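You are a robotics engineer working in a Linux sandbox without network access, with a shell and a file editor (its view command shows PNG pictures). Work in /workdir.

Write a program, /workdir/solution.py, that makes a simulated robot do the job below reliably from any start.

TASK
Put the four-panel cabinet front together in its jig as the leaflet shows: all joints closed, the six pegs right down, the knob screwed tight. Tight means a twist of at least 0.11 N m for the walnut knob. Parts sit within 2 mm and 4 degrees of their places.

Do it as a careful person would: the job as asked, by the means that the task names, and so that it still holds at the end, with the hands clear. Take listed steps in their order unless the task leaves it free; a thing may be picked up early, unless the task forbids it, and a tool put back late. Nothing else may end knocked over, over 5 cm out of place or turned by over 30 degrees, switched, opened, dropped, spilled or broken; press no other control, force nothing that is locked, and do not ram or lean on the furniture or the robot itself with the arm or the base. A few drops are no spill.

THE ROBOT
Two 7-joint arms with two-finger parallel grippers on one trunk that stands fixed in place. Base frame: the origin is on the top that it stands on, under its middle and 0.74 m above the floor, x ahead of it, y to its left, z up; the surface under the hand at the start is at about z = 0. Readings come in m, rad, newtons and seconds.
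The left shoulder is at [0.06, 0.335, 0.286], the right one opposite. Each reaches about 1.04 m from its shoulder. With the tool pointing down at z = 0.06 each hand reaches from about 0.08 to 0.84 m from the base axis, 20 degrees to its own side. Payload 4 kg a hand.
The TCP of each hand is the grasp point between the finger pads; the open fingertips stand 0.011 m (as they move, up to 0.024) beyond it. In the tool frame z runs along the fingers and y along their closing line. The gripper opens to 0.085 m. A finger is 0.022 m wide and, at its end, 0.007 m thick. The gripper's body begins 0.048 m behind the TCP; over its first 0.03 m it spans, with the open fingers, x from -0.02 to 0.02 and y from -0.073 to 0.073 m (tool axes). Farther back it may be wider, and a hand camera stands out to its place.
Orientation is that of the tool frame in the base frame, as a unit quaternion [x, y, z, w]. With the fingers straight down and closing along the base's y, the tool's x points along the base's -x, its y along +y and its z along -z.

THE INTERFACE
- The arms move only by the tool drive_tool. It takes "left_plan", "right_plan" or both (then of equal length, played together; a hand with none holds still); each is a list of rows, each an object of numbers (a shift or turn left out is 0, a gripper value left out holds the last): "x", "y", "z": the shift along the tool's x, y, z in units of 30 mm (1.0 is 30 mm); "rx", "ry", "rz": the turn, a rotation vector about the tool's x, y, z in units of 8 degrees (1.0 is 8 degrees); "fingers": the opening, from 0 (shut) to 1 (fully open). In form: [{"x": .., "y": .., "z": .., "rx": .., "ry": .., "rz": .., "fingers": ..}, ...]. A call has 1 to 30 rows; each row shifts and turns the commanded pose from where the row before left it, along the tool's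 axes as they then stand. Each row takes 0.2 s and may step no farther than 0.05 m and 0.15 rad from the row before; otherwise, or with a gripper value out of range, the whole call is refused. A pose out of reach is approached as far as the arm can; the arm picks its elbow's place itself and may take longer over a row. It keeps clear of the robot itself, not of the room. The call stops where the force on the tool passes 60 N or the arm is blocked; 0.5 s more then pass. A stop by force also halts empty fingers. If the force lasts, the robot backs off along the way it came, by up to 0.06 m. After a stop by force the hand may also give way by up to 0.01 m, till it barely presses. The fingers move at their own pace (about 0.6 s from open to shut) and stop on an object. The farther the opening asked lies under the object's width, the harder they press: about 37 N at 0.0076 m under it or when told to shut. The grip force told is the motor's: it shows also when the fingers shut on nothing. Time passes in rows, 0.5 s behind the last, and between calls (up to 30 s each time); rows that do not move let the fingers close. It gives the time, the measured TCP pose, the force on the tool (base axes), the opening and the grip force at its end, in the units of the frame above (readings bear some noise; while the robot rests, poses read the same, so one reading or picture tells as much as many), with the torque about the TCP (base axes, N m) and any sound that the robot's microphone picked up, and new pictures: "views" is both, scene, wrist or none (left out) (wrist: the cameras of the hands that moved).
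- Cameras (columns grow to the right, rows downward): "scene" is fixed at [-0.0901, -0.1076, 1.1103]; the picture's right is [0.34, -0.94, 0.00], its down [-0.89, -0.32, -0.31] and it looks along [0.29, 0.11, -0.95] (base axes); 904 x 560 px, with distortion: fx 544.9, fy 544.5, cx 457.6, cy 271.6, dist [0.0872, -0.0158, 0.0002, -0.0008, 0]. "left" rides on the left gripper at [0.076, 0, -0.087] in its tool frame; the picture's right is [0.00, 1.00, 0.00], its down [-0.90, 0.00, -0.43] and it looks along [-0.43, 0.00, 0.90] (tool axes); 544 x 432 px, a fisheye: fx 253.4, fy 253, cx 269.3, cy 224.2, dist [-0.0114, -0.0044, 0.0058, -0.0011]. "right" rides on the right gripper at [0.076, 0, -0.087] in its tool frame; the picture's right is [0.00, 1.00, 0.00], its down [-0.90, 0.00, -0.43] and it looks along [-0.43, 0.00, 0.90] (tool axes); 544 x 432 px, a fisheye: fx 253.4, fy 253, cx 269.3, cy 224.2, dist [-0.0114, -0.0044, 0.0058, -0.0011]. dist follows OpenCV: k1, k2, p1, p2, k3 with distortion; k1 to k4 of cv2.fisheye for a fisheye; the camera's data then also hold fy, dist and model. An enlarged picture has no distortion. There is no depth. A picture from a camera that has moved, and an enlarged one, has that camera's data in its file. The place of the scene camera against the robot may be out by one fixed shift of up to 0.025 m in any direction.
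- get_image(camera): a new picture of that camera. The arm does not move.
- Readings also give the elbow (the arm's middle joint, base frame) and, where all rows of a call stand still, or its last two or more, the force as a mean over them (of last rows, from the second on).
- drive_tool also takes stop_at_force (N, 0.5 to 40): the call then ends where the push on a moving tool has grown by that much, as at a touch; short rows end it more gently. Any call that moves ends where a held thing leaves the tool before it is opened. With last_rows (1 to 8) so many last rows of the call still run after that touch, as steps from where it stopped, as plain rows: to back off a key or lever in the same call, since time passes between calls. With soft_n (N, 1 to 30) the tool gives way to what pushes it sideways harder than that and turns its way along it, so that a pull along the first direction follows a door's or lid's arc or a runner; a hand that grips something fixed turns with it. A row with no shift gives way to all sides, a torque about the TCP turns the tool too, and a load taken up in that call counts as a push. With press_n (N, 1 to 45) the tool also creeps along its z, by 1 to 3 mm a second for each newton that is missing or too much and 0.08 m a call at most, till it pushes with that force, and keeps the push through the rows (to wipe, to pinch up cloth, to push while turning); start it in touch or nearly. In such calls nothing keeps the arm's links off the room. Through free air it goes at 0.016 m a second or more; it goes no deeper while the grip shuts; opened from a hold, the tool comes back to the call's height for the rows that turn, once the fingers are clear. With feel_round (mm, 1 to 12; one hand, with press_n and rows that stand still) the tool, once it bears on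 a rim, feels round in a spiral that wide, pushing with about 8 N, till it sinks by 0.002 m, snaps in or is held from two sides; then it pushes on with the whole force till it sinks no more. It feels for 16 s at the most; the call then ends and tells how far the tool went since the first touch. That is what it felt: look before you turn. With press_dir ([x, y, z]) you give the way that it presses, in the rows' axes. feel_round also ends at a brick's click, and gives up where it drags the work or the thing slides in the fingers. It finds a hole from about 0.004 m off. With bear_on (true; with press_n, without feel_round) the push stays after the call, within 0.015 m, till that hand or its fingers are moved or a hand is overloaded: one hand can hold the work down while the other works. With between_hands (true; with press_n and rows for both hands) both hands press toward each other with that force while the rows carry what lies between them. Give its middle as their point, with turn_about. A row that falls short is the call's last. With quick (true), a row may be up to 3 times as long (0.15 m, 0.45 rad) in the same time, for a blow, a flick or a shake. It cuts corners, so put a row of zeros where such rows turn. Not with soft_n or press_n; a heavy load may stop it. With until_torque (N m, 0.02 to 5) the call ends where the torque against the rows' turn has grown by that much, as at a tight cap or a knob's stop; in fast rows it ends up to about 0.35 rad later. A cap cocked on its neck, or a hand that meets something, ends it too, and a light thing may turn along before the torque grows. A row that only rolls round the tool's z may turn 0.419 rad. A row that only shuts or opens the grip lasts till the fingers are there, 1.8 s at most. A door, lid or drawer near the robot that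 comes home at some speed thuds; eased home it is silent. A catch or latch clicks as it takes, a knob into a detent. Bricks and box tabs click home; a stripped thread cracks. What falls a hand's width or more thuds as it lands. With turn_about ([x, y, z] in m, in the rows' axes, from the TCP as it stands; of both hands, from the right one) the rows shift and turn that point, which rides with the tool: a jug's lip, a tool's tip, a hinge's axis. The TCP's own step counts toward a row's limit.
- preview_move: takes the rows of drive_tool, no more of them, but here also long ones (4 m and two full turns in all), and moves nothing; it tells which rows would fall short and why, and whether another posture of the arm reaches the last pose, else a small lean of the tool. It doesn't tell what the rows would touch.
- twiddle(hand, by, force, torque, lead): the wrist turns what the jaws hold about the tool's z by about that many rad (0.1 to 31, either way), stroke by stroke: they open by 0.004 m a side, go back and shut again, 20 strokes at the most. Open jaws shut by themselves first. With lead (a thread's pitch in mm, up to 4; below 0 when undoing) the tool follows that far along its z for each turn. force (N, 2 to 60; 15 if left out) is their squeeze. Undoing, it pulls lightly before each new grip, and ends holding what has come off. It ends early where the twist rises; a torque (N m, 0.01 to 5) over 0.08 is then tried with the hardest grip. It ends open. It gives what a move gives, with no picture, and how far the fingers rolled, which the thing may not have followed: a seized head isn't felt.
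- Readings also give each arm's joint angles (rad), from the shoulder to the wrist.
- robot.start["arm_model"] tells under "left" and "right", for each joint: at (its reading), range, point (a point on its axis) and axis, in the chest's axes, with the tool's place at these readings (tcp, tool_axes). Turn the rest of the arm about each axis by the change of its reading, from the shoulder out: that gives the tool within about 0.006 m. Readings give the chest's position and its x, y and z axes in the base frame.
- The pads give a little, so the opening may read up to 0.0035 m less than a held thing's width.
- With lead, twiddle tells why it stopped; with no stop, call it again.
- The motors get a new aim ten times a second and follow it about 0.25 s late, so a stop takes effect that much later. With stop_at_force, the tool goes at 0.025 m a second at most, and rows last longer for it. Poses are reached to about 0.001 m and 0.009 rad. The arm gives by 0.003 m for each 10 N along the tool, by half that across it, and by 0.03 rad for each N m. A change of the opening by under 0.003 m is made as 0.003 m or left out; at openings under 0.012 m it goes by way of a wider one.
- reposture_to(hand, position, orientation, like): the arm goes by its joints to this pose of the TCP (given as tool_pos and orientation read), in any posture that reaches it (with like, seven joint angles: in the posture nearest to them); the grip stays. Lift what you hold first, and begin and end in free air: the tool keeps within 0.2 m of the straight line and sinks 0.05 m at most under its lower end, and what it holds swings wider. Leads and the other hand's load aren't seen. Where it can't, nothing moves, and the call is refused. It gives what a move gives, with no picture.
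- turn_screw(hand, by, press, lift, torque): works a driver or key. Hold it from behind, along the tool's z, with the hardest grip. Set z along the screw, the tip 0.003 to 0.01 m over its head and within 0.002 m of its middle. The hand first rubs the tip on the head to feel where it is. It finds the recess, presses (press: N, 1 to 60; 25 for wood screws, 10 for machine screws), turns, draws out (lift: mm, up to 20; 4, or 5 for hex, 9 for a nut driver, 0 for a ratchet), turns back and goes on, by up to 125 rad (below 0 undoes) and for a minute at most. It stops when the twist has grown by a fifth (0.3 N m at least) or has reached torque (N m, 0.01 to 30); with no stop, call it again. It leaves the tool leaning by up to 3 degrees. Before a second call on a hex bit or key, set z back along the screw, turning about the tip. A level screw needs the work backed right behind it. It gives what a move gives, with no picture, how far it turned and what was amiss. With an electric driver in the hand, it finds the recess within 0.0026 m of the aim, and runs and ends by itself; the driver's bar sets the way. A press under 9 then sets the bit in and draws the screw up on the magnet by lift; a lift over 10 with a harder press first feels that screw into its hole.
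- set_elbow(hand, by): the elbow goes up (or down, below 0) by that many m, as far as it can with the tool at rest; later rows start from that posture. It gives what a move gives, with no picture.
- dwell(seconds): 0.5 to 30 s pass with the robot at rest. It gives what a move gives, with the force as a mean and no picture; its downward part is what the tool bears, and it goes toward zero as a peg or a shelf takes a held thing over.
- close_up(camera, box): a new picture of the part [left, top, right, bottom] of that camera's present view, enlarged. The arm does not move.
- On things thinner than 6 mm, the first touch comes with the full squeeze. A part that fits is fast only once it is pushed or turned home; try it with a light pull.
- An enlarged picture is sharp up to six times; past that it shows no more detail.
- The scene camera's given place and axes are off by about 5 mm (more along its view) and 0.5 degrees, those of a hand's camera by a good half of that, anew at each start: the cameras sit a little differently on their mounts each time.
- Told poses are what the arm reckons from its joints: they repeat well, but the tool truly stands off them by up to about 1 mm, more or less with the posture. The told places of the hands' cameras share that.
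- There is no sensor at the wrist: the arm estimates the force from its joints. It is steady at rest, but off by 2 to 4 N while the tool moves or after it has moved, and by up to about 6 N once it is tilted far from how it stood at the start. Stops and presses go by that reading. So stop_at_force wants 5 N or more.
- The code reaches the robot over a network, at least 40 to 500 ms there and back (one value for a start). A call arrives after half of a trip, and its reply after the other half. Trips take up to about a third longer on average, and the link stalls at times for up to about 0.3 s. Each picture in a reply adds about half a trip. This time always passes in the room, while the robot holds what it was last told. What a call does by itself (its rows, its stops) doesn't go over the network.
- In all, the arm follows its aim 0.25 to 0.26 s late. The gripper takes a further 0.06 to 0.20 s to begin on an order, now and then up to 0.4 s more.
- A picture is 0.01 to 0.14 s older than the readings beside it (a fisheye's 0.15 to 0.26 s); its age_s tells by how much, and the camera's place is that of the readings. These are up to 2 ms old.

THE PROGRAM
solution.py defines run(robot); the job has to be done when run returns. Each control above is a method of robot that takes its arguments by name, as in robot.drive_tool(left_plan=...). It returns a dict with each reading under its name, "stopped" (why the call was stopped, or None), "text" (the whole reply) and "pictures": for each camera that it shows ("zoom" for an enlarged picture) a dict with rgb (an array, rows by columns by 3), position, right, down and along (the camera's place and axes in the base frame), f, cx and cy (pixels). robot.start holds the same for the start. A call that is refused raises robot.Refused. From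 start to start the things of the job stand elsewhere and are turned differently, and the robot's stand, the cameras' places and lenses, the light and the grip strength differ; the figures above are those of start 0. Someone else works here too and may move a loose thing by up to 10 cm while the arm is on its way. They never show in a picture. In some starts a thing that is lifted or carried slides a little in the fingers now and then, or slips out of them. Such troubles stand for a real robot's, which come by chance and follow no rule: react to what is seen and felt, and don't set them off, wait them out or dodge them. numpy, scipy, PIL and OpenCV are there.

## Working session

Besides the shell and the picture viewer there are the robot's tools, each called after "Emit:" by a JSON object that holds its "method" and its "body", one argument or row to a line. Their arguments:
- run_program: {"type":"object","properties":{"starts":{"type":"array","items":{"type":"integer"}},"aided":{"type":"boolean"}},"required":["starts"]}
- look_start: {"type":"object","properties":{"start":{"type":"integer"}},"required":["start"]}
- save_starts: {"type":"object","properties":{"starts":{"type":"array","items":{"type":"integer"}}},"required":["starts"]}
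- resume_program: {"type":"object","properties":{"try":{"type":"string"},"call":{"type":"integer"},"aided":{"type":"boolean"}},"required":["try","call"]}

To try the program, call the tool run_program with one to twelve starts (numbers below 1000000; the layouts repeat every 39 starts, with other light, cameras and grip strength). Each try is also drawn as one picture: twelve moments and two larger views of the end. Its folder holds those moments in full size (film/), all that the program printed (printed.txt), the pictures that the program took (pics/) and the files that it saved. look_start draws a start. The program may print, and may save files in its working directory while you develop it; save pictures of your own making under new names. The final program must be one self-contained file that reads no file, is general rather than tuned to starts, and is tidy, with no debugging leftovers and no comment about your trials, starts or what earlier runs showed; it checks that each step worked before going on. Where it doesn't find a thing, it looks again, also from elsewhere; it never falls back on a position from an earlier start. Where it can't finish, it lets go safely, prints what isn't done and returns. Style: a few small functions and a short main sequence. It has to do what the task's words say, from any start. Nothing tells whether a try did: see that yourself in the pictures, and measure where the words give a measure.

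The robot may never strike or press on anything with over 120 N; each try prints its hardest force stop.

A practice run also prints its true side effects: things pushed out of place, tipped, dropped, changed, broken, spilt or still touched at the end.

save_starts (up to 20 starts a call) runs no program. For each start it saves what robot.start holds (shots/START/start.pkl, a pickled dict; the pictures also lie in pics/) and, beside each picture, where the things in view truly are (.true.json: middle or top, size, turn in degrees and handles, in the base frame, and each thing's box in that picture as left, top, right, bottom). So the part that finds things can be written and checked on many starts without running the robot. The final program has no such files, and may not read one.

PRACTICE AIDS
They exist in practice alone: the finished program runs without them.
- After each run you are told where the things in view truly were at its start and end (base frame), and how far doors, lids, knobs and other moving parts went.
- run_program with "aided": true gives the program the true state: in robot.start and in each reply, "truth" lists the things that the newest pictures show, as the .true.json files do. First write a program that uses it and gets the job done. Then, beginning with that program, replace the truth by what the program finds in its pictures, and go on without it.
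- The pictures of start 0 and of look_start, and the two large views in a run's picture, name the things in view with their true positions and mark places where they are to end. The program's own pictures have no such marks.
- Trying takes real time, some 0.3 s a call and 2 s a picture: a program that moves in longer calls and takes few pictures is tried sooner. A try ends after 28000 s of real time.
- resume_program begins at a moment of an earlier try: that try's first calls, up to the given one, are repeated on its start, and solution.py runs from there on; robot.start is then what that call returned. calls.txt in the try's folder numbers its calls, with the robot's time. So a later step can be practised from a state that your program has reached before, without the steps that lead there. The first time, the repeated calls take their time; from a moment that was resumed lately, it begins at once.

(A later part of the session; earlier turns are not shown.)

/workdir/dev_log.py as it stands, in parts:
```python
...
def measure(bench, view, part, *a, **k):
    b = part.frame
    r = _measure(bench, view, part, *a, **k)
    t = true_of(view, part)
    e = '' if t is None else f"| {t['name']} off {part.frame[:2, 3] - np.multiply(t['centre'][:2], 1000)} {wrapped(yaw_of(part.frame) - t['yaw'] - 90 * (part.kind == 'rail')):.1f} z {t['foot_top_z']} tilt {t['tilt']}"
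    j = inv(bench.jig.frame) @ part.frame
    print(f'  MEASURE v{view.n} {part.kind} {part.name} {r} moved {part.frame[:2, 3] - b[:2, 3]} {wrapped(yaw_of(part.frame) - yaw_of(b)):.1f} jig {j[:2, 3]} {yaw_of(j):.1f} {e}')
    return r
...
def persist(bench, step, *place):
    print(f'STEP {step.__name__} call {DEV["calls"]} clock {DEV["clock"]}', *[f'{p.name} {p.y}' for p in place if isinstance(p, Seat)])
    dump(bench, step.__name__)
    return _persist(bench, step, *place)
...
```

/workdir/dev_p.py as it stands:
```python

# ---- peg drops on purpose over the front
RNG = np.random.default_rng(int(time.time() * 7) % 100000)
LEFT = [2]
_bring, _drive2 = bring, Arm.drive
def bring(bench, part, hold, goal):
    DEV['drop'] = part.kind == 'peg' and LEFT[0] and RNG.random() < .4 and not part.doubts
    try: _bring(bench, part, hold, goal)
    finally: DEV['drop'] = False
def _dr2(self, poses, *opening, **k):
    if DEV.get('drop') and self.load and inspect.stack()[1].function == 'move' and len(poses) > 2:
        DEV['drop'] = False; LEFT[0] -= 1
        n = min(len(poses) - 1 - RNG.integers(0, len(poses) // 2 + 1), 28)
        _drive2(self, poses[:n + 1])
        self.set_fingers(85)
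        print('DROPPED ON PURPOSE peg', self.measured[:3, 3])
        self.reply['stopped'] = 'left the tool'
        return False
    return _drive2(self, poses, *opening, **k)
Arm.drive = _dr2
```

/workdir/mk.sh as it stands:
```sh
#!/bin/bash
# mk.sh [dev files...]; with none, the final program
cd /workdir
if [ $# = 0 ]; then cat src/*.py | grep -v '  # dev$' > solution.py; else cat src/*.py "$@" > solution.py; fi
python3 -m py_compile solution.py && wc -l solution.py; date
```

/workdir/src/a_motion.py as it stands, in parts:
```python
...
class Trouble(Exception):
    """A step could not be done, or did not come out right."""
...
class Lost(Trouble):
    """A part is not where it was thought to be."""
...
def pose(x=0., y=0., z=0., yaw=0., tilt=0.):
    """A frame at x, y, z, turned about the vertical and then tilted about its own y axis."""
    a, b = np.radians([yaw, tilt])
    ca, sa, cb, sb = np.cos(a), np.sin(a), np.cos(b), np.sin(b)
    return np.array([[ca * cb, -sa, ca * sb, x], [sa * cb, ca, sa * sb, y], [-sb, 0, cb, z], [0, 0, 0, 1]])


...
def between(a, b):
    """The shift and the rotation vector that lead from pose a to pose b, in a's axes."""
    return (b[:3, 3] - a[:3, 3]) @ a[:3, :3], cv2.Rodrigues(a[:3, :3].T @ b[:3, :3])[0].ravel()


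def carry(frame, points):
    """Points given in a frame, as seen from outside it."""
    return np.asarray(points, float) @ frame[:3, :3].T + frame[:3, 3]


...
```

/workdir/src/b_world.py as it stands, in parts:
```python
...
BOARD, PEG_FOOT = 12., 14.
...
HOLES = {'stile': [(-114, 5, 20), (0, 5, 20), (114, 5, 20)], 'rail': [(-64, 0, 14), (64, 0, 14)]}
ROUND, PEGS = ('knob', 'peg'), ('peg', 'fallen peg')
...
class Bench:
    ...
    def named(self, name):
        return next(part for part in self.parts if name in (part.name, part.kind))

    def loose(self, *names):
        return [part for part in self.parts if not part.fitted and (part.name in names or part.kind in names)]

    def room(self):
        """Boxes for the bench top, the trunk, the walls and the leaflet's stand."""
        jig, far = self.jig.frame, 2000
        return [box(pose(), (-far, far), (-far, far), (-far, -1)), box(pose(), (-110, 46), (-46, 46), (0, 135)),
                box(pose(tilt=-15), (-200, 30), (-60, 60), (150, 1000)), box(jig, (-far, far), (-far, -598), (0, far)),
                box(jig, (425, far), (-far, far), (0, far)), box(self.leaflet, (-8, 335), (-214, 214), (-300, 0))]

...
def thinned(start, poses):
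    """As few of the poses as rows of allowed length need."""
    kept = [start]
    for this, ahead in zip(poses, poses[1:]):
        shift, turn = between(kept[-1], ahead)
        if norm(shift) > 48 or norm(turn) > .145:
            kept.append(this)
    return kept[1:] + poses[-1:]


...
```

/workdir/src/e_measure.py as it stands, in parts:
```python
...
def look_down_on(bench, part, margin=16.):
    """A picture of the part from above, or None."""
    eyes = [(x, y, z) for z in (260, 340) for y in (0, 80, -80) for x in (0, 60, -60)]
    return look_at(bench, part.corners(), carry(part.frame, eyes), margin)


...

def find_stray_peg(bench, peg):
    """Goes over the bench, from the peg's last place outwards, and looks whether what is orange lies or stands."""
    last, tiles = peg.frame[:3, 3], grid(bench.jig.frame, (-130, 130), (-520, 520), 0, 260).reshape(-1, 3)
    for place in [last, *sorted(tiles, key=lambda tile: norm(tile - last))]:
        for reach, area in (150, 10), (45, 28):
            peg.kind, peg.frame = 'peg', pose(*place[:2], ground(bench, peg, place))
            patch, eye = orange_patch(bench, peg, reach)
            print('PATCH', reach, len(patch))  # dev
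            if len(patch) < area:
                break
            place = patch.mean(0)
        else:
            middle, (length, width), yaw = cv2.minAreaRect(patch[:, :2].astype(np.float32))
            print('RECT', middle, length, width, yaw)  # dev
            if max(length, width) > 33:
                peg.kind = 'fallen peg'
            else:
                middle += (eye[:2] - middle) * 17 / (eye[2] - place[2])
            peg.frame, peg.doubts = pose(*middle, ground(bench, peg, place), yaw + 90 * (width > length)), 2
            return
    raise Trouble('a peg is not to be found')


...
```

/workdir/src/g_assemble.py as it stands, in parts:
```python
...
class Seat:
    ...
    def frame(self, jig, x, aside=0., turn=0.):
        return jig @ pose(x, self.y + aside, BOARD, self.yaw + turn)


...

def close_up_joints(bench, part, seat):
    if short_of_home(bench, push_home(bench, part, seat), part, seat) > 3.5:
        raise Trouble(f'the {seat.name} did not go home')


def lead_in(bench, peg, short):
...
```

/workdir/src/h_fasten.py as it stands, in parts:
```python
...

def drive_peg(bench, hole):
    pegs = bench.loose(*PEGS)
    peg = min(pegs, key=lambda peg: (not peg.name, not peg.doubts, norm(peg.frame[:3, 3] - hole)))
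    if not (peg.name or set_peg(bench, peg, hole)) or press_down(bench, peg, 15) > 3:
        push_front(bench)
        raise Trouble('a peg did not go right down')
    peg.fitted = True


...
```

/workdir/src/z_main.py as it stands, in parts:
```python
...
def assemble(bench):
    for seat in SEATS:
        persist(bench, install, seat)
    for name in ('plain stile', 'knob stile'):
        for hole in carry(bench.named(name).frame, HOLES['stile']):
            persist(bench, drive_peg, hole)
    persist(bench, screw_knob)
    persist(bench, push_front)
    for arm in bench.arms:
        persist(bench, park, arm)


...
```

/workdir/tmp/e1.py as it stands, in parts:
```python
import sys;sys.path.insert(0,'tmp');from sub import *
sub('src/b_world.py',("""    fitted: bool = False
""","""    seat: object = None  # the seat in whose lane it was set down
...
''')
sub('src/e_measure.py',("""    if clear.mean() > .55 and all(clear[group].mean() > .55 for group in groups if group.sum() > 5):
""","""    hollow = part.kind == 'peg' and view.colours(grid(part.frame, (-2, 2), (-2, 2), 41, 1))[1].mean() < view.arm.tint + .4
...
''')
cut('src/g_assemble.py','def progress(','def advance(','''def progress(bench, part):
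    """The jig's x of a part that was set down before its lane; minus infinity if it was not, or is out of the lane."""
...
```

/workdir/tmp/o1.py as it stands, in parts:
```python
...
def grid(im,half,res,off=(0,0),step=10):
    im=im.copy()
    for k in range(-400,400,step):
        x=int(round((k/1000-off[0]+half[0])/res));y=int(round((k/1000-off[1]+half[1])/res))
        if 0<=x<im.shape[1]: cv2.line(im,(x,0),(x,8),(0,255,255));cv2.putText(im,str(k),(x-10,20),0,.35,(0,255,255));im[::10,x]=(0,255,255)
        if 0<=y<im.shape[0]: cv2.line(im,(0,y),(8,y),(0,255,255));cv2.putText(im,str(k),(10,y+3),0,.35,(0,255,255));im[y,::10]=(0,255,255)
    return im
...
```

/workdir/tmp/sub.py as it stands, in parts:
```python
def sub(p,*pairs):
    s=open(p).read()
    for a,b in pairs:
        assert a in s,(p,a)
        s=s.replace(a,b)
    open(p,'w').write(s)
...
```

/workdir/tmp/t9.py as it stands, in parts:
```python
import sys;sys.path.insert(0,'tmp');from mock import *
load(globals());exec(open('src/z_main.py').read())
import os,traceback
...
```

```bash
cd /workdir; pkill -f t65.py; cp -r src tmp/src_029; cat tmp/sub.py; cat > /tmp/e.py <<'E'
import sys; sys.path.insert(0,'tmp')
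from sub import sub
sub('src/b_world.py',
('''    """As few of the poses as rows of allowed length need."""
    kept = [start]
    for this, ahead in zip(poses, poses[1:]):
        shift, turn = between(kept[-1], ahead)
        if norm(shift) > 48 or norm(turn) > .145:
            kept.append(this)
    return kept[1:] + poses[-1:]
''','''    """As few of the poses as rows of allowed length need, but every fourth at least, lest a joint lag behind."""
    kept, latest = [start], 0
    for number, (this, ahead) in enumerate(zip(poses, poses[1:]), 1):
        shift, turn = between(kept[-1], ahead)
        if norm(shift) > 48 or norm(turn) > .145 or number == latest + 4:
            kept, latest = kept + [this], number
    return kept[1:] + poses[-1:]
'''),
('''    def room(self):
''','''    def open_holes(self):
        """The mouths of the fitted stiles' holes in which no peg is fitted yet."""
        stiles = sorted((part for part in self.parts if part.fitted and part.kind == 'stile'), key=lambda s: s.name)
        pegs = [part.frame[:2, 3] for part in self.parts if part.fitted and part.kind == 'peg']
        return [hole for stile in stiles[::-1] for hole in carry(stile.frame, HOLES['stile'])
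                if all(norm(peg - hole[:2]) > 50 for peg in pegs)]

    def room(self):
'''))
sub('src/e_measure.py',
('''def find_stray_peg(bench, peg):
    """Goes over the bench, from the peg's last place outwards, and looks whether what is orange lies or stands."""
    last, tiles = peg.frame[:3, 3], grid(bench.jig.frame, (-130, 130), (-520, 520), 0, 260).reshape(-1, 3)
''','''def stands_in(bench, peg, hole):
    """Looks whether the peg has fallen straight into that hole."""
    peg.kind, peg.frame = 'peg', pose(*hole[:2], PEG_FOOT)
    view = look_down_on(bench, peg)
    return view and measure(bench, view, peg, 3)


def find_stray_peg(bench, peg):
    """Goes over the bench, from the peg's last place outwards, and looks whether what is orange lies or stands."""
    last, tiles = peg.frame[:3, 3], grid(bench.jig.frame, (-130, 130), (-520, 520), 0, 260).reshape(-1, 3)
    if any(stands_in(bench, peg, hole) for hole in bench.open_holes() if norm(hole[:2] - last[:2]) < 70):
        peg.name = 'set peg'
        return
'''),
('''    raise Trouble('a peg is not to be found')
''','''    peg.frame = pose(*last)
    raise Lost(peg, 'is not to be found')
'''))
sub('src/g_assemble.py',
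('''        close_up_joints(bench, part, seat)
    part.fitted = True
''','''        close_up_joints(bench, part, seat)
    if part.kind != 'stile':
        part.frame = seat.frame(bench.jig.frame, seat.home)  # the next parts take it along the rest of the way
    part.fitted = True
'''))
sub('src/h_fasten.py',
('''def drive_peg(bench, hole):
    pegs = bench.loose(*PEGS)
''','''def drive_peg(bench):
    """Sets a peg into the next open hole, unless one already stands in a hole, and presses it right down."""
    hole, pegs = bench.open_holes()[0], bench.loose(*PEGS)
'''))
sub('src/z_main.py',
('''    for name in ('plain stile', 'knob stile'):
        for hole in carry(bench.named(name).frame, HOLES['stile']):
            persist(bench, drive_peg, hole)
''','''    while bench.loose(*PEGS):
        persist(bench, drive_peg)
'''))
E
python3 /tmp/e.py; grep -n "drive_peg" dev_*.py tmp/t9.py tmp/mock*.py; cat dev_log.py | head -80
```

```text
def sub(p,*pairs):
    s=open(p).read()
    for a,b in pairs:
        assert a in s,(p,a)
        s=s.replace(a,b)
    open(p,'w').write(s)
def cut(p,a,b,new):
    s=open(p).read();i=s.index(a);j=s.index(b,i) if b else len(s)
    open(p,'w').write(s[:i]+new+s[j:])


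# ================= DEV ONLY =================
import pickle, time, traceback, inspect, copy
np.set_printoptions(precision=2, suppress=True, linewidth=220)
DEV = dict(calls=0, truth=None, views=0, clock=0)
class Proxy:
    def __init__(s, r): s.r = r; s.start = r.start; s.Refused = r.Refused; DEV['truth'] = r.start.get('truth')
    def __getattr__(s, n):
        f = getattr(s.r, n)
        def g(**k):
            DEV['calls'] += 1
            r = f(**k)
            if r.get('pictures'): DEV['truth'] = r.get('truth')
            DEV['clock'] = r.get('clock', DEV['clock'])
            if n in ('twiddle',) or 'feel_round' in k: print('   TEXT', DEV['clock'], ' | '.join(l for l in r['text'].split('\n') if not l.startswith(('left_', 'right_', 'chest', 'clock')))[:500])
            elif n == 'drive_tool' and ('short' in r.get('text', '') or 'reach' in r.get('text', '')): print('   SHORT', ' | '.join(l for l in r['text'].split('\n') if not l.startswith(('left_', 'right_', 'chest', 'clock')))[:400])
            elif 'sound' in r or 'heard' in r.get('text', ''): print('   SOUND', r.get('sound'), r['text'][:200].replace('\n', ' | '))
            return r
        return g
_view_init, _drive, _reposture, _measure, _persist, _run = View.__init__, Arm.drive, Arm.reposture, measure, persist, run
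def _vi(self, bench, arm, picture):
    _view_init(self, bench, arm, picture)
    self.tag = '/'.join(f.function for f in inspect.stack()[1:8] if f.function[0] not in '<_')
    self.n = DEV['views']; DEV['views'] += 1; self.truth = DEV['truth']
    rec = dict(arm=arm.name, tint=arm.tint, armjig=arm.jig, picture=picture, tool=self.tool, camera=self.camera, opening=self.opening, blockers=self.blockers, tag=self.tag, truth=self.truth, leaflet=bench.leaflet,
               clock=DEV['clock'], jig=None if bench.jig is None else bench.jig.frame.copy(), parts=[(p.kind[:], p.name, None if p.frame is None else p.frame.copy(), p.fitted) for p in bench.parts])
    with open('views.pkl', 'ab') as f: pickle.dump(rec, f)
    print(f'  VIEW {self.n} call {DEV["calls"]} {self.tag}')
View.__init__ = _vi
def _dr(self, poses, *opening, **k):
    lim = self.limits; self.limits = lim + [-1, 1]
    pred = self.follow(self.joints, poses); self.limits = lim
    ok = _drive(self, poses, *opening, **k)
    sh, tu = between(poses[-1], self.measured)
    who = [f.function for f in inspect.stack()[1:5] if f.function != "_dr2"]
    print(f"  {DEV['calls']:4d} {self.reply['clock']:6.1f} {self.name[0]} {who[0][:9]:9s} {who[1][:9]:9s} n{len(poses):2d} to {poses[-1][:3, 3].round(1)} err {poses[-1][:3, :3] @ sh} {(poses[-1][:3, :3] @ tu * 1000).round()} dq {np.abs(pred[-1] - self.joints).max() if pred else -1:.2f} w {self.opening:.1f} F {self.force.round(1)} {(self.reply['stopped'] or '')[:60]}")
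    return ok
Arm.drive = _dr
_sf = Arm.set_fingers
def _sfl(self, opening):
    _sf(self, opening)
    sh, tu = between(self.aim, self.measured)
    print(f"  {DEV['calls']:4d} {self.reply['clock']:6.1f} {self.name[0]} fingers {opening:.1f} err {self.aim[:3, :3] @ sh} w {self.opening:.1f} F {self.force.round(1)} {(self.reply['stopped'] or '')[:60]}")
Arm.set_fingers = _sfl
def _rp(self, joints, *a):
    q0 = self.joints
    ok = _reposture(self, joints, *a)
    print(f"  {DEV['calls']:4d} {self.reply['clock']:6.1f} {self.name[0]} REPOSTURE {q0} -> {joints} got {self.joints} {self.reply['stopped'] or ''}")
    return ok
Arm.reposture = _rp
def true_of(view, part):
    things = view.truth['things'] if isinstance(view.truth, dict) else view.truth or []
    c = [t for t in things if part.kind.split()[-1] in t['name'].split()[-1] or part.kind == 'muntin' and 'muntin' in t['name']]
    return min(c, key=lambda t: norm(np.multiply(t['centre'][:2], 1000) - part.frame[:2, 3])) if c else None
def measure(bench, view, part, *a, **k):
    b = part.frame
    r = _measure(bench, view, part, *a, **k)
    t = true_of(view, part)
    e = '' if t is None else f"| {t['name']} off {part.frame[:2, 3] - np.multiply(t['centre'][:2], 1000)} {wrapped(yaw_of(part.frame) - t['yaw'] - 90 * (part.kind == 'rail')):.1f} z {t['foot_top_z']} tilt {t['tilt']}"
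    j = inv(bench.jig.frame) @ part.frame
    print(f'  MEASURE v{view.n} {part.kind} {part.name} {r} moved {part.frame[:2, 3] - b[:2, 3]} {wrapped(yaw_of(part.frame) - yaw_of(b)):.1f} jig {j[:2, 3]} {yaw_of(j):.1f} {e}')
    return r
_soh = short_of_home
def short_of_home(bench, arm, part, seat):
    r = _soh(bench, arm, part, seat)
    import types
    t = true_of(types.SimpleNamespace(truth=DEV['truth']), part)
    if t: print('   TRUE', t['name'], t['centre'], t['yaw'], 'x-home', round(t['centre'][0] * 1000 - 311.7 - seat.home, 1))
    return r
def dump(bench, name):
    st = dict(arms=[{k: v for k, v in a.__dict__.items() if k not in ('robot', 'reply')} for a in bench.arms], jig=bench.jig.frame, leaflet=bench.leaflet,
              parts=[dict(p.__dict__, seat=None, kind=p.kind[:]) for p in bench.parts], calls=DEV['calls'], lens={a.name: {k: (v if k != 'rgb' else v.shape) for k, v in bench.robot.start['pictures'][a.name].items()} for a in bench.arms})
    pickle.dump(st, open(f'state_{DEV["calls"]}.pkl', 'wb'))
def persist(bench, step, *place):
    print(f'STEP {step.__name__} call {DEV["calls"]} clock {DEV["clock"]}', *[f'{p.name} {p.y}' for p in place if isinstance(p, Seat)])
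    dump(bench, step.__name__)
    return _persist(bench, step, *place)
def run(robot):
    try:
```

```bash
cd /workdir; ./mk.sh dev_log.py dev_p.py; sed -n 1,60p tmp/t9.py
```

```text
1918 solution.py
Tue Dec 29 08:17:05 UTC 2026
import sys;sys.path.insert(0,'tmp');from mock import *
load(globals());exec(open('src/z_main.py').read())
import os,traceback
VERB=0
J=pickle.load(open('tmp/jigs.pkl','rb'))
measure=lambda *a,**k:True
look=lambda *a,**k:1
find_hole=lambda v,p,*a:(p,1)
find_stud=lambda v,p:(p,1)
short_of_home=lambda b,a,p,s:setattr(p,'frame',s.frame(b.jig.frame,s.home)) or 0
def progress(b,p,f=progress): return f(b,p) if f(b,p)>-999 else (p.seat.home if p.seat and p.kind=='rail' and abs((inv(b.jig.frame)@p.frame)[:2,3]-(51,p.seat.y)).max()<2 else -np.inf)
def take(part,hold):
    come_down(part,hold);hold.arm.set_fingers(width_of(part))
_print=print
def print(*a,**k):
    if not isinstance(a[0],str) or a[0] not in('PUSH','LANE','SLID','FOUND','PEG height','TOP','KNOB height','LOWERED','BAND','FRONT'): _print(*a,**k)
_pd=plan_detour;ND=[]
def plan_detour(b,p,*a):
    ND.append(p.kind);return _pd(b,p,*a)
_press=press_down
def press_down(b,p,f):
    try: _press(b,p,f)
    except Lost: pass
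    return 0
def tw(s,**k): s.clock+=190;return dict(s.reply(),stopped='rose to the torque')
Mock.twiddle=tw
def persist(b,step,*a):
    try: return step(b,*a)
    except Lost as e:
        if 'drawn' not in str(e): raise
        print('  nudged to',e.part.frame[:2,3]);return step(b,*a)
def setup(s):
    robot=Mock(s,globals());bench=Bench(robot,[Arm(robot,n) for n in('left','right')])
    bench.jig=Part('jig',J[s]);bench.leaflet=J[s,'L']
    for a in bench.arms:a.jig=J[s]
    if os.path.exists(f'tmp/lay/{s}.pkl'):
        st=pickle.load(open(f'tmp/lay/{s}.pkl','rb'));bench.parts=[Part(**p) for p in st['parts']];bench.leaflet=st['leaflet'];return robot,bench
    T=true_parts(s,globals())
    for p in T: p.name={'double-grooved rail':'middle rail'}.get(p.name,p.name) if p.kind in('stile','rail') else ''
    for p in T:
        if p.kind=='stile': p.frame=p.frame@pose(yaw=180)
    P=np.array([p.frame[:3,3] for p in T if p.kind=='peg']);u=np.linalg.svd(P-P.mean(0))[2][0];u*=np.sign(u[1]);t=P@u;a=P[np.argmax(t)]
    rack=Part('rack',pose(*(a-87.5*u)[:2],0,np.degrees(np.arctan2(u[1],u[0]))))
    bench.parts=[p for p in T if p.kind!='peg']+[rack]+[Part('peg',rack.frame@pose(x,0,8)) for x in np.arange(-87.5,88,35)]
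    k=Part('knob',pose());bench.parts.append(k);k.frame=next(f for f in free_spots(bench,k) if f[1,3]<J[s][1,3]-350 and f[0,3]>330)
    return robot,bench
if __name__=='__main__':
  for s in map(int,sys.argv[1:]) if sys.argv[1:] else range(39):
    t=time.time();robot,bench=setup(s);ND.clear()
    try:
        park(bench,bench.arms[0]);park(bench,bench.arms[1])
        for p in bench.parts:
            if p.kind=='stile': f=p.frame;look=lambda *a,**k:View.__new__(View);View.colours=lambda s,p:np.zeros((3,1));stile_marks(bench,p);p.frame=f
        assemble(bench)
    except Trouble as e: print('   FAIL',e,[f.name for f in traceback.extract_tb(e.__traceback__)],sum(p.fitted for p in bench.parts))
    print(s,J[s][:2,3].round(),'clock',round(robot.clock),'calls',robot.calls,'rep',robot.rep,round(robot.reptime),'detours',ND,'cpu',round(time.time()-t,1),flush=True)
```

```bash
cd /workdir; (OMP_NUM_THREADS=1 python3 tmp/t9.py $(seq 0 2 38) > tmp/o1.txt 2>&1 &  OMP_NUM_THREADS=1 python3 tmp/t9.py $(seq 1 2 38) > tmp/o2.txt 2>&1; wait); cat tmp/o1.txt tmp/o2.txt | cut -c1-170
```

```text
0 [313.  50.] clock 912 calls 338 rep 0 0 detours [] cpu 7.9
2 [ 313. -100.] clock 941 calls 339 rep 3 19 detours [] cpu 8.9
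4 [ 313. -100.] clock 935 calls 338 rep 2 14 detours [] cpu 10.6
6 [313.   0.] clock 950 calls 340 rep 4 38 detours [] cpu 13.4
8 [313. 100.] clock 909 calls 336 rep 3 17 detours [] cpu 11.8
  nudged to [624.35 391.5 ]
10 [313.   0.] clock 957 calls 347 rep 2 12 detours ['rail'] cpu 10.7
12 [313. 100.] clock 927 calls 340 rep 2 13 detours [] cpu 11.1
14 [313.   0.] clock 924 calls 340 rep 3 22 detours [] cpu 8.9
16 [ 313. -200.] clock 1044 calls 359 rep 8 76 detours [] cpu 8.4
  nudged to [ 194.65 -346.5 ]
18 [313.   0.] clock 984 calls 354 rep 6 47 detours ['panel', 'panel'] cpu 14.7
20 [ 313. -100.] clock 908 calls 332 rep 3 26 detours [] cpu 9.4
22 [ 313. -200.] clock 1004 calls 349 rep 7 61 detours [] cpu 11.0
24 [313.   0.] clock 981 calls 349 rep 4 55 detours ['panel'] cpu 12.7
26 [313.   0.] clock 931 calls 340 rep 2 12 detours [] cpu 10.0
28 [313.   0.] clock 940 calls 336 rep 1 10 detours [] cpu 8.7
  nudged to [ 187. -370.]
30 [313.   0.] clock 1003 calls 356 rep 8 73 detours ['panel', 'panel'] cpu 14.0
  nudged to [ 204. -317.]
32 [313. -50.] clock 921 calls 340 rep 2 10 detours ['panel'] cpu 14.8
34 [313. -50.] clock 911 calls 337 rep 2 18 detours [] cpu 8.0
  nudged to [ 197. -359.]
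36 [313.   0.] clock 950 calls 343 rep 0 0 detours ['panel'] cpu 13.5
38 [313.   0.] clock 934 calls 338 rep 4 39 detours [] cpu 7.2
1 [313.   0.] clock 916 calls 338 rep 1 5 detours [] cpu 9.8
3 [313. 100.] clock 913 calls 338 rep 2 20 detours [] cpu 11.8
5 [313.   0.] clock 927 calls 336 rep 2 19 detours [] cpu 8.0
7 [313.   0.] clock 909 calls 337 rep 4 35 detours [] cpu 8.5
9 [ 313. -100.] clock 916 calls 339 rep 1 11 detours [] cpu 12.9
11 [313. 100.] clock 895 calls 336 rep 1 7 detours [] cpu 7.6
13 [313.   0.] clock 957 calls 343 rep 5 43 detours [] cpu 7.7
15 [313. -50.] clock 941 calls 336 rep 4 35 detours [] cpu 7.8
17 [313. 100.] clock 927 calls 339 rep 3 22 detours [] cpu 7.5
19 [313. 100.] clock 922 calls 339 rep 2 18 detours [] cpu 6.9
21 [313.   0.] clock 922 calls 340 rep 2 12 detours [] cpu 12.4
23 [313.   0.] clock 960 calls 338 rep 7 78 detours [] cpu 12.1
25 [313.   0.] clock 928 calls 338 rep 1 10 detours [] cpu 9.0
27 [313.   0.] clock 923 calls 337 rep 1 10 detours [] cpu 11.4
29 [313. 100.] clock 926 calls 341 rep 3 22 detours [] cpu 7.5
31 [313. 100.] clock 915 calls 337 rep 1 10 detours [] cpu 8.8
33 [313.   0.] clock 935 calls 338 rep 3 26 detours [] cpu 9.2
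35 [313.  50.] clock 936 calls 342 rep 5 39 detours [] cpu 7.4
37 [313.   0.] clock 948 calls 342 rep 3 24 detours [] cpu 12.5
```

Emit:
{"method": "run_program", "body": {
  "starts": [660,655,625,646,701,713,726,738],
  "aided": true
}}

```text
start 660: the program ran to its end; ended at 1690 s after 889 calls; force stops 0; side effects: none; picture: runs/030_start660/film.png
truly, at the start (base frame, m): plain stile middle [0.151, 0.227, 0.01], turned -1.0 degrees; knob stile middle [0.505, 0.097, 0.014], turned -85.0 degrees; end rail middle [0.198, 0.455, 0.01], turned 80.0 degrees; double-grooved rail middle [0.519, 0.421, 0.01], turned -175.0 degrees; end rail middle [0.381, 0.259, 0.01], turned 117.0 degrees; muntin bar middle [0.215, -0.441, 0.01], turned 172.0 degrees; raised panel middle [0.348, -0.253, 0.01], turned -95.0 degrees; raised panel middle [0.166, -0.168, 0.01], turned -64.0 degrees; muntin bar middle [0.454, -0.434, 0.01], turned -124.0 degrees; raised panel middle [0.354, -0.365, 0.01], turned -92.0 degrees; raised panel middle [0.152, -0.359, 0.01], turned -94.0 degrees; draw peg middle [0.505, -0.13, 0.029], turned -111.0 degrees; draw peg middle [0.492, -0.163, 0.029], turned -111.0 degrees; draw peg middle [0.479, -0.196, 0.029], turned -111.0 degrees; draw peg middle [0.467, -0.228, 0.029], turned -111.0 degrees; draw peg middle [0.454, -0.261, 0.029], turned -111.0 degrees
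truly, at the end (base frame, m): plain stile middle [0.421, 0.002, 0.022], turned -90.0 degrees; knob stile middle [0.284, 0.002, 0.026], turned 90.0 degrees; end rail middle [0.352, -0.112, 0.022], turned 90.0 degrees; double-grooved rail middle [0.352, 0.002, 0.022], turned 90.0 degrees; end rail middle [0.353, 0.116, 0.022], turned -90.0 degrees; muntin bar middle [0.353, -0.055, 0.022], turned -90.0 degrees; raised panel middle [0.385, 0.059, 0.022], turned -90.0 degrees; raised panel middle [0.321, 0.06, 0.022], turned -90.0 degrees; muntin bar middle [0.353, 0.059, 0.022], turned -90.0 degrees; raised panel middle [0.385, -0.055, 0.022], turned 90.0 degrees; raised panel middle [0.321, -0.055, 0.022], turned -90.0 degrees; draw peg middle [0.415, -0.112, 0.035], turned -120.0 degrees; draw peg middle [0.416, 0.002, 0.035], turned 70.0 degrees; draw peg middle [0.473, -0.003, 0.021], turned -99.0 degrees; draw peg middle [0.466, -0.228, 0.029], turned -111.0 degrees; draw peg middle [0.454, -0.261, 0.029], turned -111.0 degrees

start 655: the program ran to its end; ended at 1156 s after 505 calls; force stops 0; side effects: none; picture: runs/030_start655/film.png
truly, at the start (base frame, m): plain stile middle [0.373, 0.314, 0.01], turned 4.0 degrees; knob stile middle [0.169, 0.421, 0.014], turned 176.0 degrees; end rail middle [0.168, 0.178, 0.01], turned 15.0 degrees; double-grooved rail middle [0.487, 0.438, 0.01], turned 41.0 degrees; end rail middle [0.244, 0.548, 0.01], turned -148.0 degrees; muntin bar middle [0.568, -0.274, 0.01], turned 58.0 degrees; raised panel middle [0.355, -0.13, 0.01], turned -89.0 degrees; raised panel middle [0.15, -0.119, 0.01], turned -118.0 degrees; muntin bar middle [0.416, -0.403, 0.01], turned 9.0 degrees; raised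 panel middle [0.376, -0.262, 0.01], turned -80.0 degrees; raised panel middle [0.271, -0.259, 0.01], turned -71.0 degrees; draw peg middle [0.449, -0.104, 0.029], turned -81.0 degrees; draw peg middle [0.454, -0.139, 0.029], turned -81.0 degrees; draw peg middle [0.46, -0.174, 0.029], turned -81.0 degrees; draw peg middle [0.465, -0.208, 0.029], turned -81.0 degrees; draw peg middle [0.47, -0.243, 0.029], turned -81.0 degrees
truly, at the end (base frame, m): plain stile middle [0.422, 0.102, 0.022], turned -90.0 degrees; knob stile middle [0.285, 0.103, 0.026], turned 90.0 degrees; end rail middle [0.353, -0.012, 0.022], turned 90.0 degrees; double-grooved rail middle [0.354, 0.102, 0.022], turned 90.0 degrees; end rail middle [0.354, 0.216, 0.022], turned -90.0 degrees; muntin bar middle [0.353, 0.045, 0.022], turned 90.0 degrees; raised panel middle [0.384, 0.045, 0.022], turned -90.0 degrees; raised panel middle [0.385, 0.159, 0.022], turned -91.0 degrees; muntin bar middle [0.353, 0.159, 0.022], turned 89.0 degrees; raised panel middle [0.321, 0.159, 0.022], turned -90.0 degrees; raised panel middle [0.321, 0.045, 0.022], turned 90.0 degrees; draw peg middle [0.417, -0.012, 0.035], turned -79.0 degrees; draw peg middle [0.416, 0.102, 0.035], turned -85.0 degrees; draw peg middle [0.417, 0.216, 0.035], turned -57.0 degrees; draw peg middle [0.291, 0.217, 0.035], turned -35.0 degrees; draw peg middle [0.291, 0.102, 0.035], turned -31.0 degrees

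start 625: the program ran to its end; ended at 1143 s after 483 calls; force stops 0; side effects: none; picture: runs/030_start625/film.png
truly, at the start (base frame, m): plain stile middle [0.488, 0.078, 0.01], turned -91.0 degrees; knob stile middle [0.185, 0.205, 0.014], turned -2.0 degrees; end rail middle [0.318, 0.312, 0.01], turned -89.0 degrees; double-grooved rail middle [0.487, 0.374, 0.01], turned 150.0 degrees; end rail middle [0.319, 0.435, 0.01], turned 166.0 degrees; muntin bar middle [0.483, -0.487, 0.01], turned -38.0 degrees; raised panel middle [0.346, -0.244, 0.01], turned -94.0 degrees; raised panel middle [0.144, -0.176, 0.01], turned -62.0 degrees; muntin bar middle [0.303, -0.531, 0.01], turned -141.0 degrees; raised panel middle [0.341, -0.358, 0.01], turned -99.0 degrees; raised panel middle [0.199, -0.396, 0.01], turned -76.0 degrees; draw peg middle [0.421, -0.204, 0.029], turned -89.0 degrees; draw peg middle [0.422, -0.239, 0.029], turned -89.0 degrees; draw peg middle [0.422, -0.274, 0.029], turned -89.0 degrees; draw peg middle [0.423, -0.309, 0.029], turned -89.0 degrees; draw peg middle [0.423, -0.344, 0.029], turned -89.0 degrees
truly, at the end (base frame, m): plain stile middle [0.422, 0.002, 0.022], turned -90.0 degrees; knob stile middle [0.285, 0.001, 0.026], turned 90.0 degrees; end rail middle [0.354, 0.116, 0.022], turned -90.0 degrees; double-grooved rail middle [0.354, 0.002, 0.022], turned 90.0 degrees; end rail middle [0.353, -0.112, 0.022], turned 90.0 degrees; muntin bar middle [0.353, 0.059, 0.022], turned 90.0 degrees; raised panel middle [0.384, 0.059, 0.022], turned -90.0 degrees; raised panel middle [0.321, 0.059, 0.022], turned -90.0 degrees; muntin bar middle [0.353, -0.055, 0.022], turned -90.0 degrees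; raised panel middle [0.384, -0.055, 0.022], turned -90.0 degrees; raised panel middle [0.321, -0.055, 0.022], turned -90.0 degrees; draw peg middle [0.416, -0.113, 0.035], turned -148.0 degrees; draw peg middle [0.416, 0.001, 0.035], turned -56.0 degrees; draw peg middle [0.417, 0.115, 0.035], turned -34.0 degrees; draw peg middle [0.291, 0.116, 0.035], turned -34.0 degrees; draw peg middle [0.291, 0.002, 0.035], turned -32.0 degrees

start 646: the program ran to its end; ended at 851 s after 404 calls; force stops 0; side effects: none; picture: runs/030_start646/film.png
truly, at the start (base frame, m): plain stile middle [0.506, -0.213, 0.01], turned -87.0 degrees; knob stile middle [0.115, 0.064, 0.014], turned -83.0 degrees; end rail middle [0.308, 0.06, 0.01], turned -79.0 degrees; double-grooved rail middle [0.339, 0.237, 0.01], turned 0.0 degrees; end rail middle [0.234, 0.28, 0.01], turned -30.0 degrees; muntin bar middle [0.398, -0.425, 0.01], turned -95.0 degrees; raised panel middle [0.331, -0.423, 0.01], turned -94.0 degrees; raised panel middle [0.214, -0.447, 0.01], turned -111.0 degrees; muntin bar middle [0.471, -0.685, 0.01], turned -130.0 degrees; raised panel middle [0.39, -0.566, 0.01], turned -98.0 degrees; raised panel middle [0.285, -0.58, 0.01], turned -114.0 degrees; draw peg middle [0.472, -0.409, 0.029], turned -86.0 degrees; draw peg middle [0.475, -0.444, 0.029], turned -86.0 degrees; draw peg middle [0.477, -0.478, 0.029], turned -86.0 degrees; draw peg middle [0.48, -0.513, 0.029], turned -86.0 degrees; draw peg middle [0.483, -0.548, 0.029], turned -86.0 degrees
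truly, at the end (base frame, m): plain stile middle [0.422, -0.197, 0.022], turned -90.0 degrees; knob stile middle [0.285, -0.198, 0.026], turned 90.0 degrees; end rail middle [0.353, -0.084, 0.022], turned -90.0 degrees; double-grooved rail middle [0.353, -0.198, 0.022], turned -90.0 degrees; end rail middle [0.353, -0.311, 0.022], turned 90.0 degrees; muntin bar middle [0.354, -0.141, 0.022], turned 90.0 degrees; raised panel middle [0.321, -0.141, 0.022], turned 90.0 degrees; raised panel middle [0.321, -0.255, 0.022], turned 90.0 degrees; muntin bar middle [0.354, -0.254, 0.022], turned -90.0 degrees; raised panel middle [0.386, -0.141, 0.022], turned 90.0 degrees; raised panel middle [0.386, -0.254, 0.022], turned -90.0 degrees; draw peg middle [0.385, -0.335, 0.016], turned 76.0 degrees; draw peg middle [0.475, -0.444, 0.029], turned -86.0 degrees; draw peg middle [0.477, -0.478, 0.029], turned -86.0 degrees; draw peg middle [0.48, -0.513, 0.029], turned -86.0 degrees; draw peg middle [0.483, -0.548, 0.029], turned -86.0 degrees

start 701: the program ran to its end; ended at 1153 s after 462 calls; force stops 0; side effects: none; picture: runs/030_start701/film.png
truly, at the start (base frame, m): plain stile middle [0.284, 0.209, 0.01], turned -5.0 degrees; knob stile middle [0.373, 0.277, 0.014], turned 0.0 degrees; end rail middle [0.479, 0.426, 0.01], turned -103.0 degrees; double-grooved rail middle [0.432, 0.357, 0.01], turned 90.0 degrees; end rail middle [0.264, 0.39, 0.01], turned -21.0 degrees; muntin bar middle [0.096, -0.149, 0.01], turned 113.0 degrees; raised panel middle [0.332, -0.233, 0.01], turned -90.0 degrees; raised panel middle [0.229, -0.251, 0.01], turned -90.0 degrees; muntin bar middle [0.483, -0.411, 0.01], turned -108.0 degrees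; raised panel middle [0.33, -0.368, 0.01], turned -90.0 degrees; raised panel middle [0.208, -0.388, 0.01], turned -113.0 degrees; draw peg middle [0.42, -0.198, 0.029], turned -94.0 degrees; draw peg middle [0.418, -0.233, 0.029], turned -94.0 degrees; draw peg middle [0.415, -0.268, 0.029], turned -94.0 degrees; draw peg middle [0.413, -0.303, 0.029], turned -94.0 degrees; draw peg middle [0.411, -0.338, 0.029], turned -94.0 degrees
truly, at the end (base frame, m): plain stile middle [0.422, 0.002, 0.022], turned -90.0 degrees; knob stile middle [0.285, 0.002, 0.026], turned 90.0 degrees; end rail middle [0.354, 0.116, 0.022], turned -90.0 degrees; double-grooved rail middle [0.353, 0.002, 0.022], turned 90.0 degrees; end rail middle [0.353, -0.112, 0.022], turned 90.0 degrees; muntin bar middle [0.353, -0.055, 0.022], turned 90.0 degrees; raised panel middle [0.384, 0.059, 0.022], turned -90.0 degrees; raised panel middle [0.321, 0.058, 0.022], turned -90.0 degrees; muntin bar middle [0.353, 0.059, 0.022], turned -90.0 degrees; raised panel middle [0.384, -0.055, 0.022], turned 90.0 degrees; raised panel middle [0.321, -0.055, 0.022], turned -90.0 degrees; draw peg middle [0.417, -0.113, 0.035], turned -101.0 degrees; draw peg middle [0.416, 0.002, 0.035], turned -89.0 degrees; draw peg middle [0.416, 0.116, 0.035], turned -34.0 degrees; draw peg middle [0.291, 0.116, 0.035], turned -34.0 degrees; draw peg middle [0.291, 0.002, 0.035], turned -33.0 degrees

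start 713: the program ran to its end; ended at 1303 s after 519 calls; force stops 0; side effects: none; picture: runs/030_start713/film.png
truly, at the start (base frame, m): plain stile middle [0.373, 0.3, 0.01], turned 0.0 degrees; knob stile middle [0.358, 0.381, 0.014], turned -2.0 degrees; end rail middle [0.303, 0.442, 0.01], turned -90.0 degrees; double-grooved rail middle [0.532, 0.486, 0.01], turned 50.0 degrees; end rail middle [0.238, 0.542, 0.01], turned 141.0 degrees; muntin bar middle [0.492, 0.005, 0.01], turned -70.0 degrees; raised panel middle [0.331, -0.137, 0.01], turned -87.0 degrees; raised panel middle [0.122, -0.057, 0.01], turned -82.0 degrees; muntin bar middle [0.381, -0.412, 0.01], turned 174.0 degrees; raised panel middle [0.348, -0.262, 0.01], turned -75.0 degrees; raised panel middle [0.122, -0.181, 0.01], turned -94.0 degrees; draw peg middle [0.441, -0.097, 0.029], turned -86.0 degrees; draw peg middle [0.444, -0.132, 0.029], turned -86.0 degrees; draw peg middle [0.446, -0.167, 0.029], turned -86.0 degrees; draw peg middle [0.448, -0.202, 0.029], turned -86.0 degrees; draw peg middle [0.451, -0.237, 0.029], turned -86.0 degrees
truly, at the end (base frame, m): plain stile middle [0.422, 0.102, 0.022], turned -90.0 degrees; knob stile middle [0.285, 0.101, 0.026], turned 90.0 degrees; end rail middle [0.353, 0.215, 0.022], turned -90.0 degrees; double-grooved rail middle [0.353, 0.101, 0.022], turned 90.0 degrees; end rail middle [0.354, -0.013, 0.022], turned 90.0 degrees; muntin bar middle [0.353, 0.159, 0.022], turned -90.0 degrees; raised panel middle [0.384, 0.045, 0.022], turned -90.0 degrees; raised panel middle [0.384, 0.159, 0.022], turned -90.0 degrees; muntin bar middle [0.353, 0.045, 0.022], turned -90.0 degrees; raised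 panel middle [0.321, 0.158, 0.022], turned 90.0 degrees; raised panel middle [0.321, 0.045, 0.022], turned -90.0 degrees; draw peg middle [0.416, -0.013, 0.035], turned -59.0 degrees; draw peg middle [0.416, 0.101, 0.035], turned -101.0 degrees; draw peg middle [0.416, 0.216, 0.035], turned -56.0 degrees; draw peg middle [0.291, 0.215, 0.035], turned -33.0 degrees; draw peg middle [0.291, 0.102, 0.035], turned -34.0 degrees

start 726: the program ran to its end; ended at 1219 s after 509 calls; force stops 0; side effects: none; picture: runs/030_start726/film.png
truly, at the start (base frame, m): plain stile middle [0.363, 0.199, 0.01], turned -1.0 degrees; knob stile middle [0.358, 0.274, 0.014], turned -4.0 degrees; end rail middle [0.56, 0.446, 0.01], turned 123.0 degrees; double-grooved rail middle [0.612, 0.262, 0.01], turned -100.0 degrees; end rail middle [0.173, 0.431, 0.01], turned -30.0 degrees; muntin bar middle [0.567, -0.376, 0.01], turned 112.0 degrees; raised panel middle [0.347, -0.244, 0.01], turned -77.0 degrees; raised panel middle [0.262, -0.244, 0.01], turned -81.0 degrees; muntin bar middle [0.103, -0.154, 0.01], turned 75.0 degrees; raised panel middle [0.364, -0.37, 0.01], turned 17.0 degrees; raised panel middle [0.179, -0.344, 0.01], turned -91.0 degrees; draw peg middle [0.456, -0.208, 0.029], turned -90.0 degrees; draw peg middle [0.456, -0.243, 0.029], turned -90.0 degrees; draw peg middle [0.457, -0.278, 0.029], turned -90.0 degrees; draw peg middle [0.457, -0.313, 0.029], turned -90.0 degrees; draw peg middle [0.457, -0.348, 0.029], turned -90.0 degrees
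truly, at the end (base frame, m): plain stile middle [0.422, 0.002, 0.022], turned -90.0 degrees; knob stile middle [0.285, 0.003, 0.026], turned 90.0 degrees; end rail middle [0.354, 0.116, 0.022], turned -90.0 degrees; double-grooved rail middle [0.354, 0.002, 0.022], turned -90.0 degrees; end rail middle [0.353, -0.111, 0.022], turned 90.0 degrees; muntin bar middle [0.353, 0.059, 0.022], turned -91.0 degrees; raised panel middle [0.384, -0.055, 0.022], turned -90.0 degrees; raised panel middle [0.321, 0.059, 0.022], turned 90.0 degrees; muntin bar middle [0.353, -0.054, 0.022], turned 90.0 degrees; raised panel middle [0.385, 0.059, 0.022], turned 89.0 degrees; raised panel middle [0.321, -0.054, 0.022], turned -90.0 degrees; draw peg middle [0.416, -0.112, 0.035], turned -124.0 degrees; draw peg middle [0.416, 0.002, 0.035], turned -59.0 degrees; draw peg middle [0.416, 0.116, 0.035], turned -32.0 degrees; draw peg middle [0.291, 0.117, 0.035], turned -12.0 degrees; draw peg middle [0.291, 0.003, 0.035], turned -34.0 degrees

start 738: the program ran to its end; ended at 1040 s after 486 calls; force stops 0; side effects: none; picture: runs/030_start738/film.png
truly, at the start (base frame, m): plain stile middle [0.151, 0.227, 0.01], turned -1.0 degrees; knob stile middle [0.506, 0.097, 0.014], turned -85.0 degrees; end rail middle [0.198, 0.455, 0.01], turned 80.0 degrees; double-grooved rail middle [0.519, 0.421, 0.01], turned -175.0 degrees; end rail middle [0.381, 0.259, 0.01], turned 117.0 degrees; muntin bar middle [0.215, -0.441, 0.01], turned 172.0 degrees; raised panel middle [0.348, -0.253, 0.01], turned -95.0 degrees; raised panel middle [0.166, -0.168, 0.01], turned -64.0 degrees; muntin bar middle [0.454, -0.434, 0.01], turned -124.0 degrees;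 raised panel middle [0.354, -0.366, 0.01], turned -92.0 degrees; raised panel middle [0.152, -0.359, 0.01], turned -94.0 degrees; draw peg middle [0.505, -0.131, 0.029], turned -111.0 degrees; draw peg middle [0.492, -0.163, 0.029], turned -111.0 degrees; draw peg middle [0.479, -0.196, 0.029], turned -111.0 degrees; draw peg middle [0.466, -0.229, 0.029], turned -111.0 degrees; draw peg middle [0.454, -0.261, 0.029], turned -111.0 degrees
truly, at the end (base frame, m): plain stile middle [0.551, -0.5, 0.01], turned -162.0 degrees; knob stile middle [0.504, -0.363, 0.014], turned 16.0 degrees; end rail middle [0.417, -0.461, 0.01], turned 19.0 degrees; double-grooved rail middle [0.528, -0.433, 0.01], turned 19.0 degrees; end rail middle [0.636, -0.396, 0.01], turned -161.0 degrees; muntin bar middle [0.474, -0.452, 0.01], turned -162.0 degrees; raised panel middle [0.593, -0.444, 0.01], turned -161.0 degrees; raised panel middle [0.571, -0.383, 0.01], turned -161.0 degrees; muntin bar middle [0.582, -0.414, 0.01], turned -161.0 degrees; raised panel middle [0.484, -0.482, 0.01], turned 17.0 degrees; raised panel middle [0.464, -0.422, 0.01], turned -162.0 degrees; draw peg middle [0.505, -0.131, 0.029], turned -111.0 degrees; draw peg middle [0.492, -0.163, 0.029], turned -111.0 degrees; draw peg middle [0.479, -0.196, 0.029], turned -111.0 degrees; draw peg middle [0.466, -0.229, 0.029], turned -111.0 degrees; draw peg middle [0.454, -0.261, 0.029], turned -111.0 degrees
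```

```bash
cd /workdir; cat tmp/tr.sh; tmp/tr.sh 030 | cut -c1-200 | head -150
```

```text
#!/bin/bash
# tr.sh run : troubles per start
for d in $(ls -d /workdir/runs/$1_start* | sort -V); do echo "== $(basename $d) $(grep '^END' $d/printed.txt | cut -c5-30)"; awk '/^STEP/{s=$0} /trying again|^DROPPED|^Not done|^The cab|[Ee]rror|^SET RIGHT/{if(s!=p&&$0!~/^The cab/)print " [" substr(s,6) "]"; p=s; sub(/; trying again/,""); print "    " substr($0,1,110)}' $d/printed.txt | uniq -c | sed -E 's/^ *1 //;s/^ *([0-9]+) /x\1/'; done
== 030_start625 clock 1143.3 calls 483 cpu
 [drive_peg call 319 clock 657.3]
    DROPPED ON PURPOSE peg [ 415.7 -113.   166.4]
    the peg slipped out of the fingers
 [drive_peg call 408 clock 832.7]
    DROPPED ON PURPOSE peg [ 328.6 -146.   162.9]
    the peg slipped out of the fingers
    The cabinet front is together.
== 030_start646 clock 850.9 calls 404 cpu 
 [drive_peg call 332 clock 716.4]
    DROPPED ON PURPOSE peg [ 438.1 -341.   162.5]
    the peg slipped out of the fingers
x4    the fallen peg had to be drawn clear
x6    no hand can get at the fallen peg
    Not done, because no hand can get at the fallen peg. Not fitted: knob, fallen peg, peg, peg, peg, peg, peg.
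== 030_start655 clock 1156.1 calls 505 cpu
 [install call 174 clock 354.5 panel -57]
    the panel slipped out of the fingers
 [drive_peg call 338 clock 682.8]
    DROPPED ON PURPOSE peg [415.9 -12.4 164.3]
    the peg slipped out of the fingers
 [drive_peg call 358 clock 716.1]
    DROPPED ON PURPOSE peg [448.2  18.1 163.4]
    the peg slipped out of the fingers
 [screw_knob call 464 clock 914.0]
    the knob was not between the fingers
    The cabinet front is together.
== 030_start660 clock 1689.8 calls 889 cpu
 [install call 271 clock 517.3 panel -57]
    the panel had to be drawn clear
 [drive_peg call 353 clock 711.4]
    DROPPED ON PURPOSE peg [461.1 -68.7 162.2]
    the peg slipped out of the fingers
x2    the fallen peg had to be drawn clear
    the set peg does not stand in its place
x2    the fallen peg had to be drawn clear
 [drive_peg call 452 clock 910.7]
    DROPPED ON PURPOSE peg [470.9  -1.7 164.7]
    the peg slipped out of the fingers
x10    the peg is not to be found
    Not done, because the peg is not to be found. Not fitted: knob, peg, peg, peg, peg.
== 030_start701 clock 1152.4 calls 462 cpu
 [drive_peg call 341 clock 741.3]
    DROPPED ON PURPOSE peg [416.4   2.1 164.3]
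    the peg slipped out of the fingers
 [drive_peg call 360 clock 774.3]
    DROPPED ON PURPOSE peg [416.3 115.8 164.3]
    the peg slipped out of the fingers
    The cabinet front is together.
== 030_start713 clock 1302.3 calls 519 cpu
 [drive_peg call 334 clock 728.7]
    DROPPED ON PURPOSE peg [431.3  65.1 165.9]
    the peg slipped out of the fingers
    the peg is not to be found
    The cabinet front is together.
== 030_start726 clock 1218.5 calls 509 cpu
 [drive_peg call 354 clock 754.9]
    DROPPED ON PURPOSE peg [ 417.6 -111.2  165. ]
    the peg slipped out of the fingers
 [drive_peg call 408 clock 859.3]
    DROPPED ON PURPOSE peg [355.4  52.1 160.7]
    the peg slipped out of the fingers
    The cabinet front is together.
== 030_start738 clock 1039.6 calls 486 cpu
 [install call 242 clock 488.9 panel 57]
    the panel slipped out of the fingers
    SET RIGHT panel
 [install call 311 clock 642.5 panel -57]
    the panel had to be drawn clear
 [install call 359 clock 766.8 knob stile 0]
    the knob stile is not where it was thought to be
    the stile slipped out of the fingers
    the knob stile had to be drawn clear
    the knob stile or something else was in the way of the fingers
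x3    the stile or something else was in the way of the fingers
    the stile had to be drawn clear
    the knob stile or something else was in the way of the fingers
x2    the stile or something else was in the way of the fingers
    Not done, because the stile or something else was in the way of the fingers. Not fitted: stile, knob, peg, peg
```

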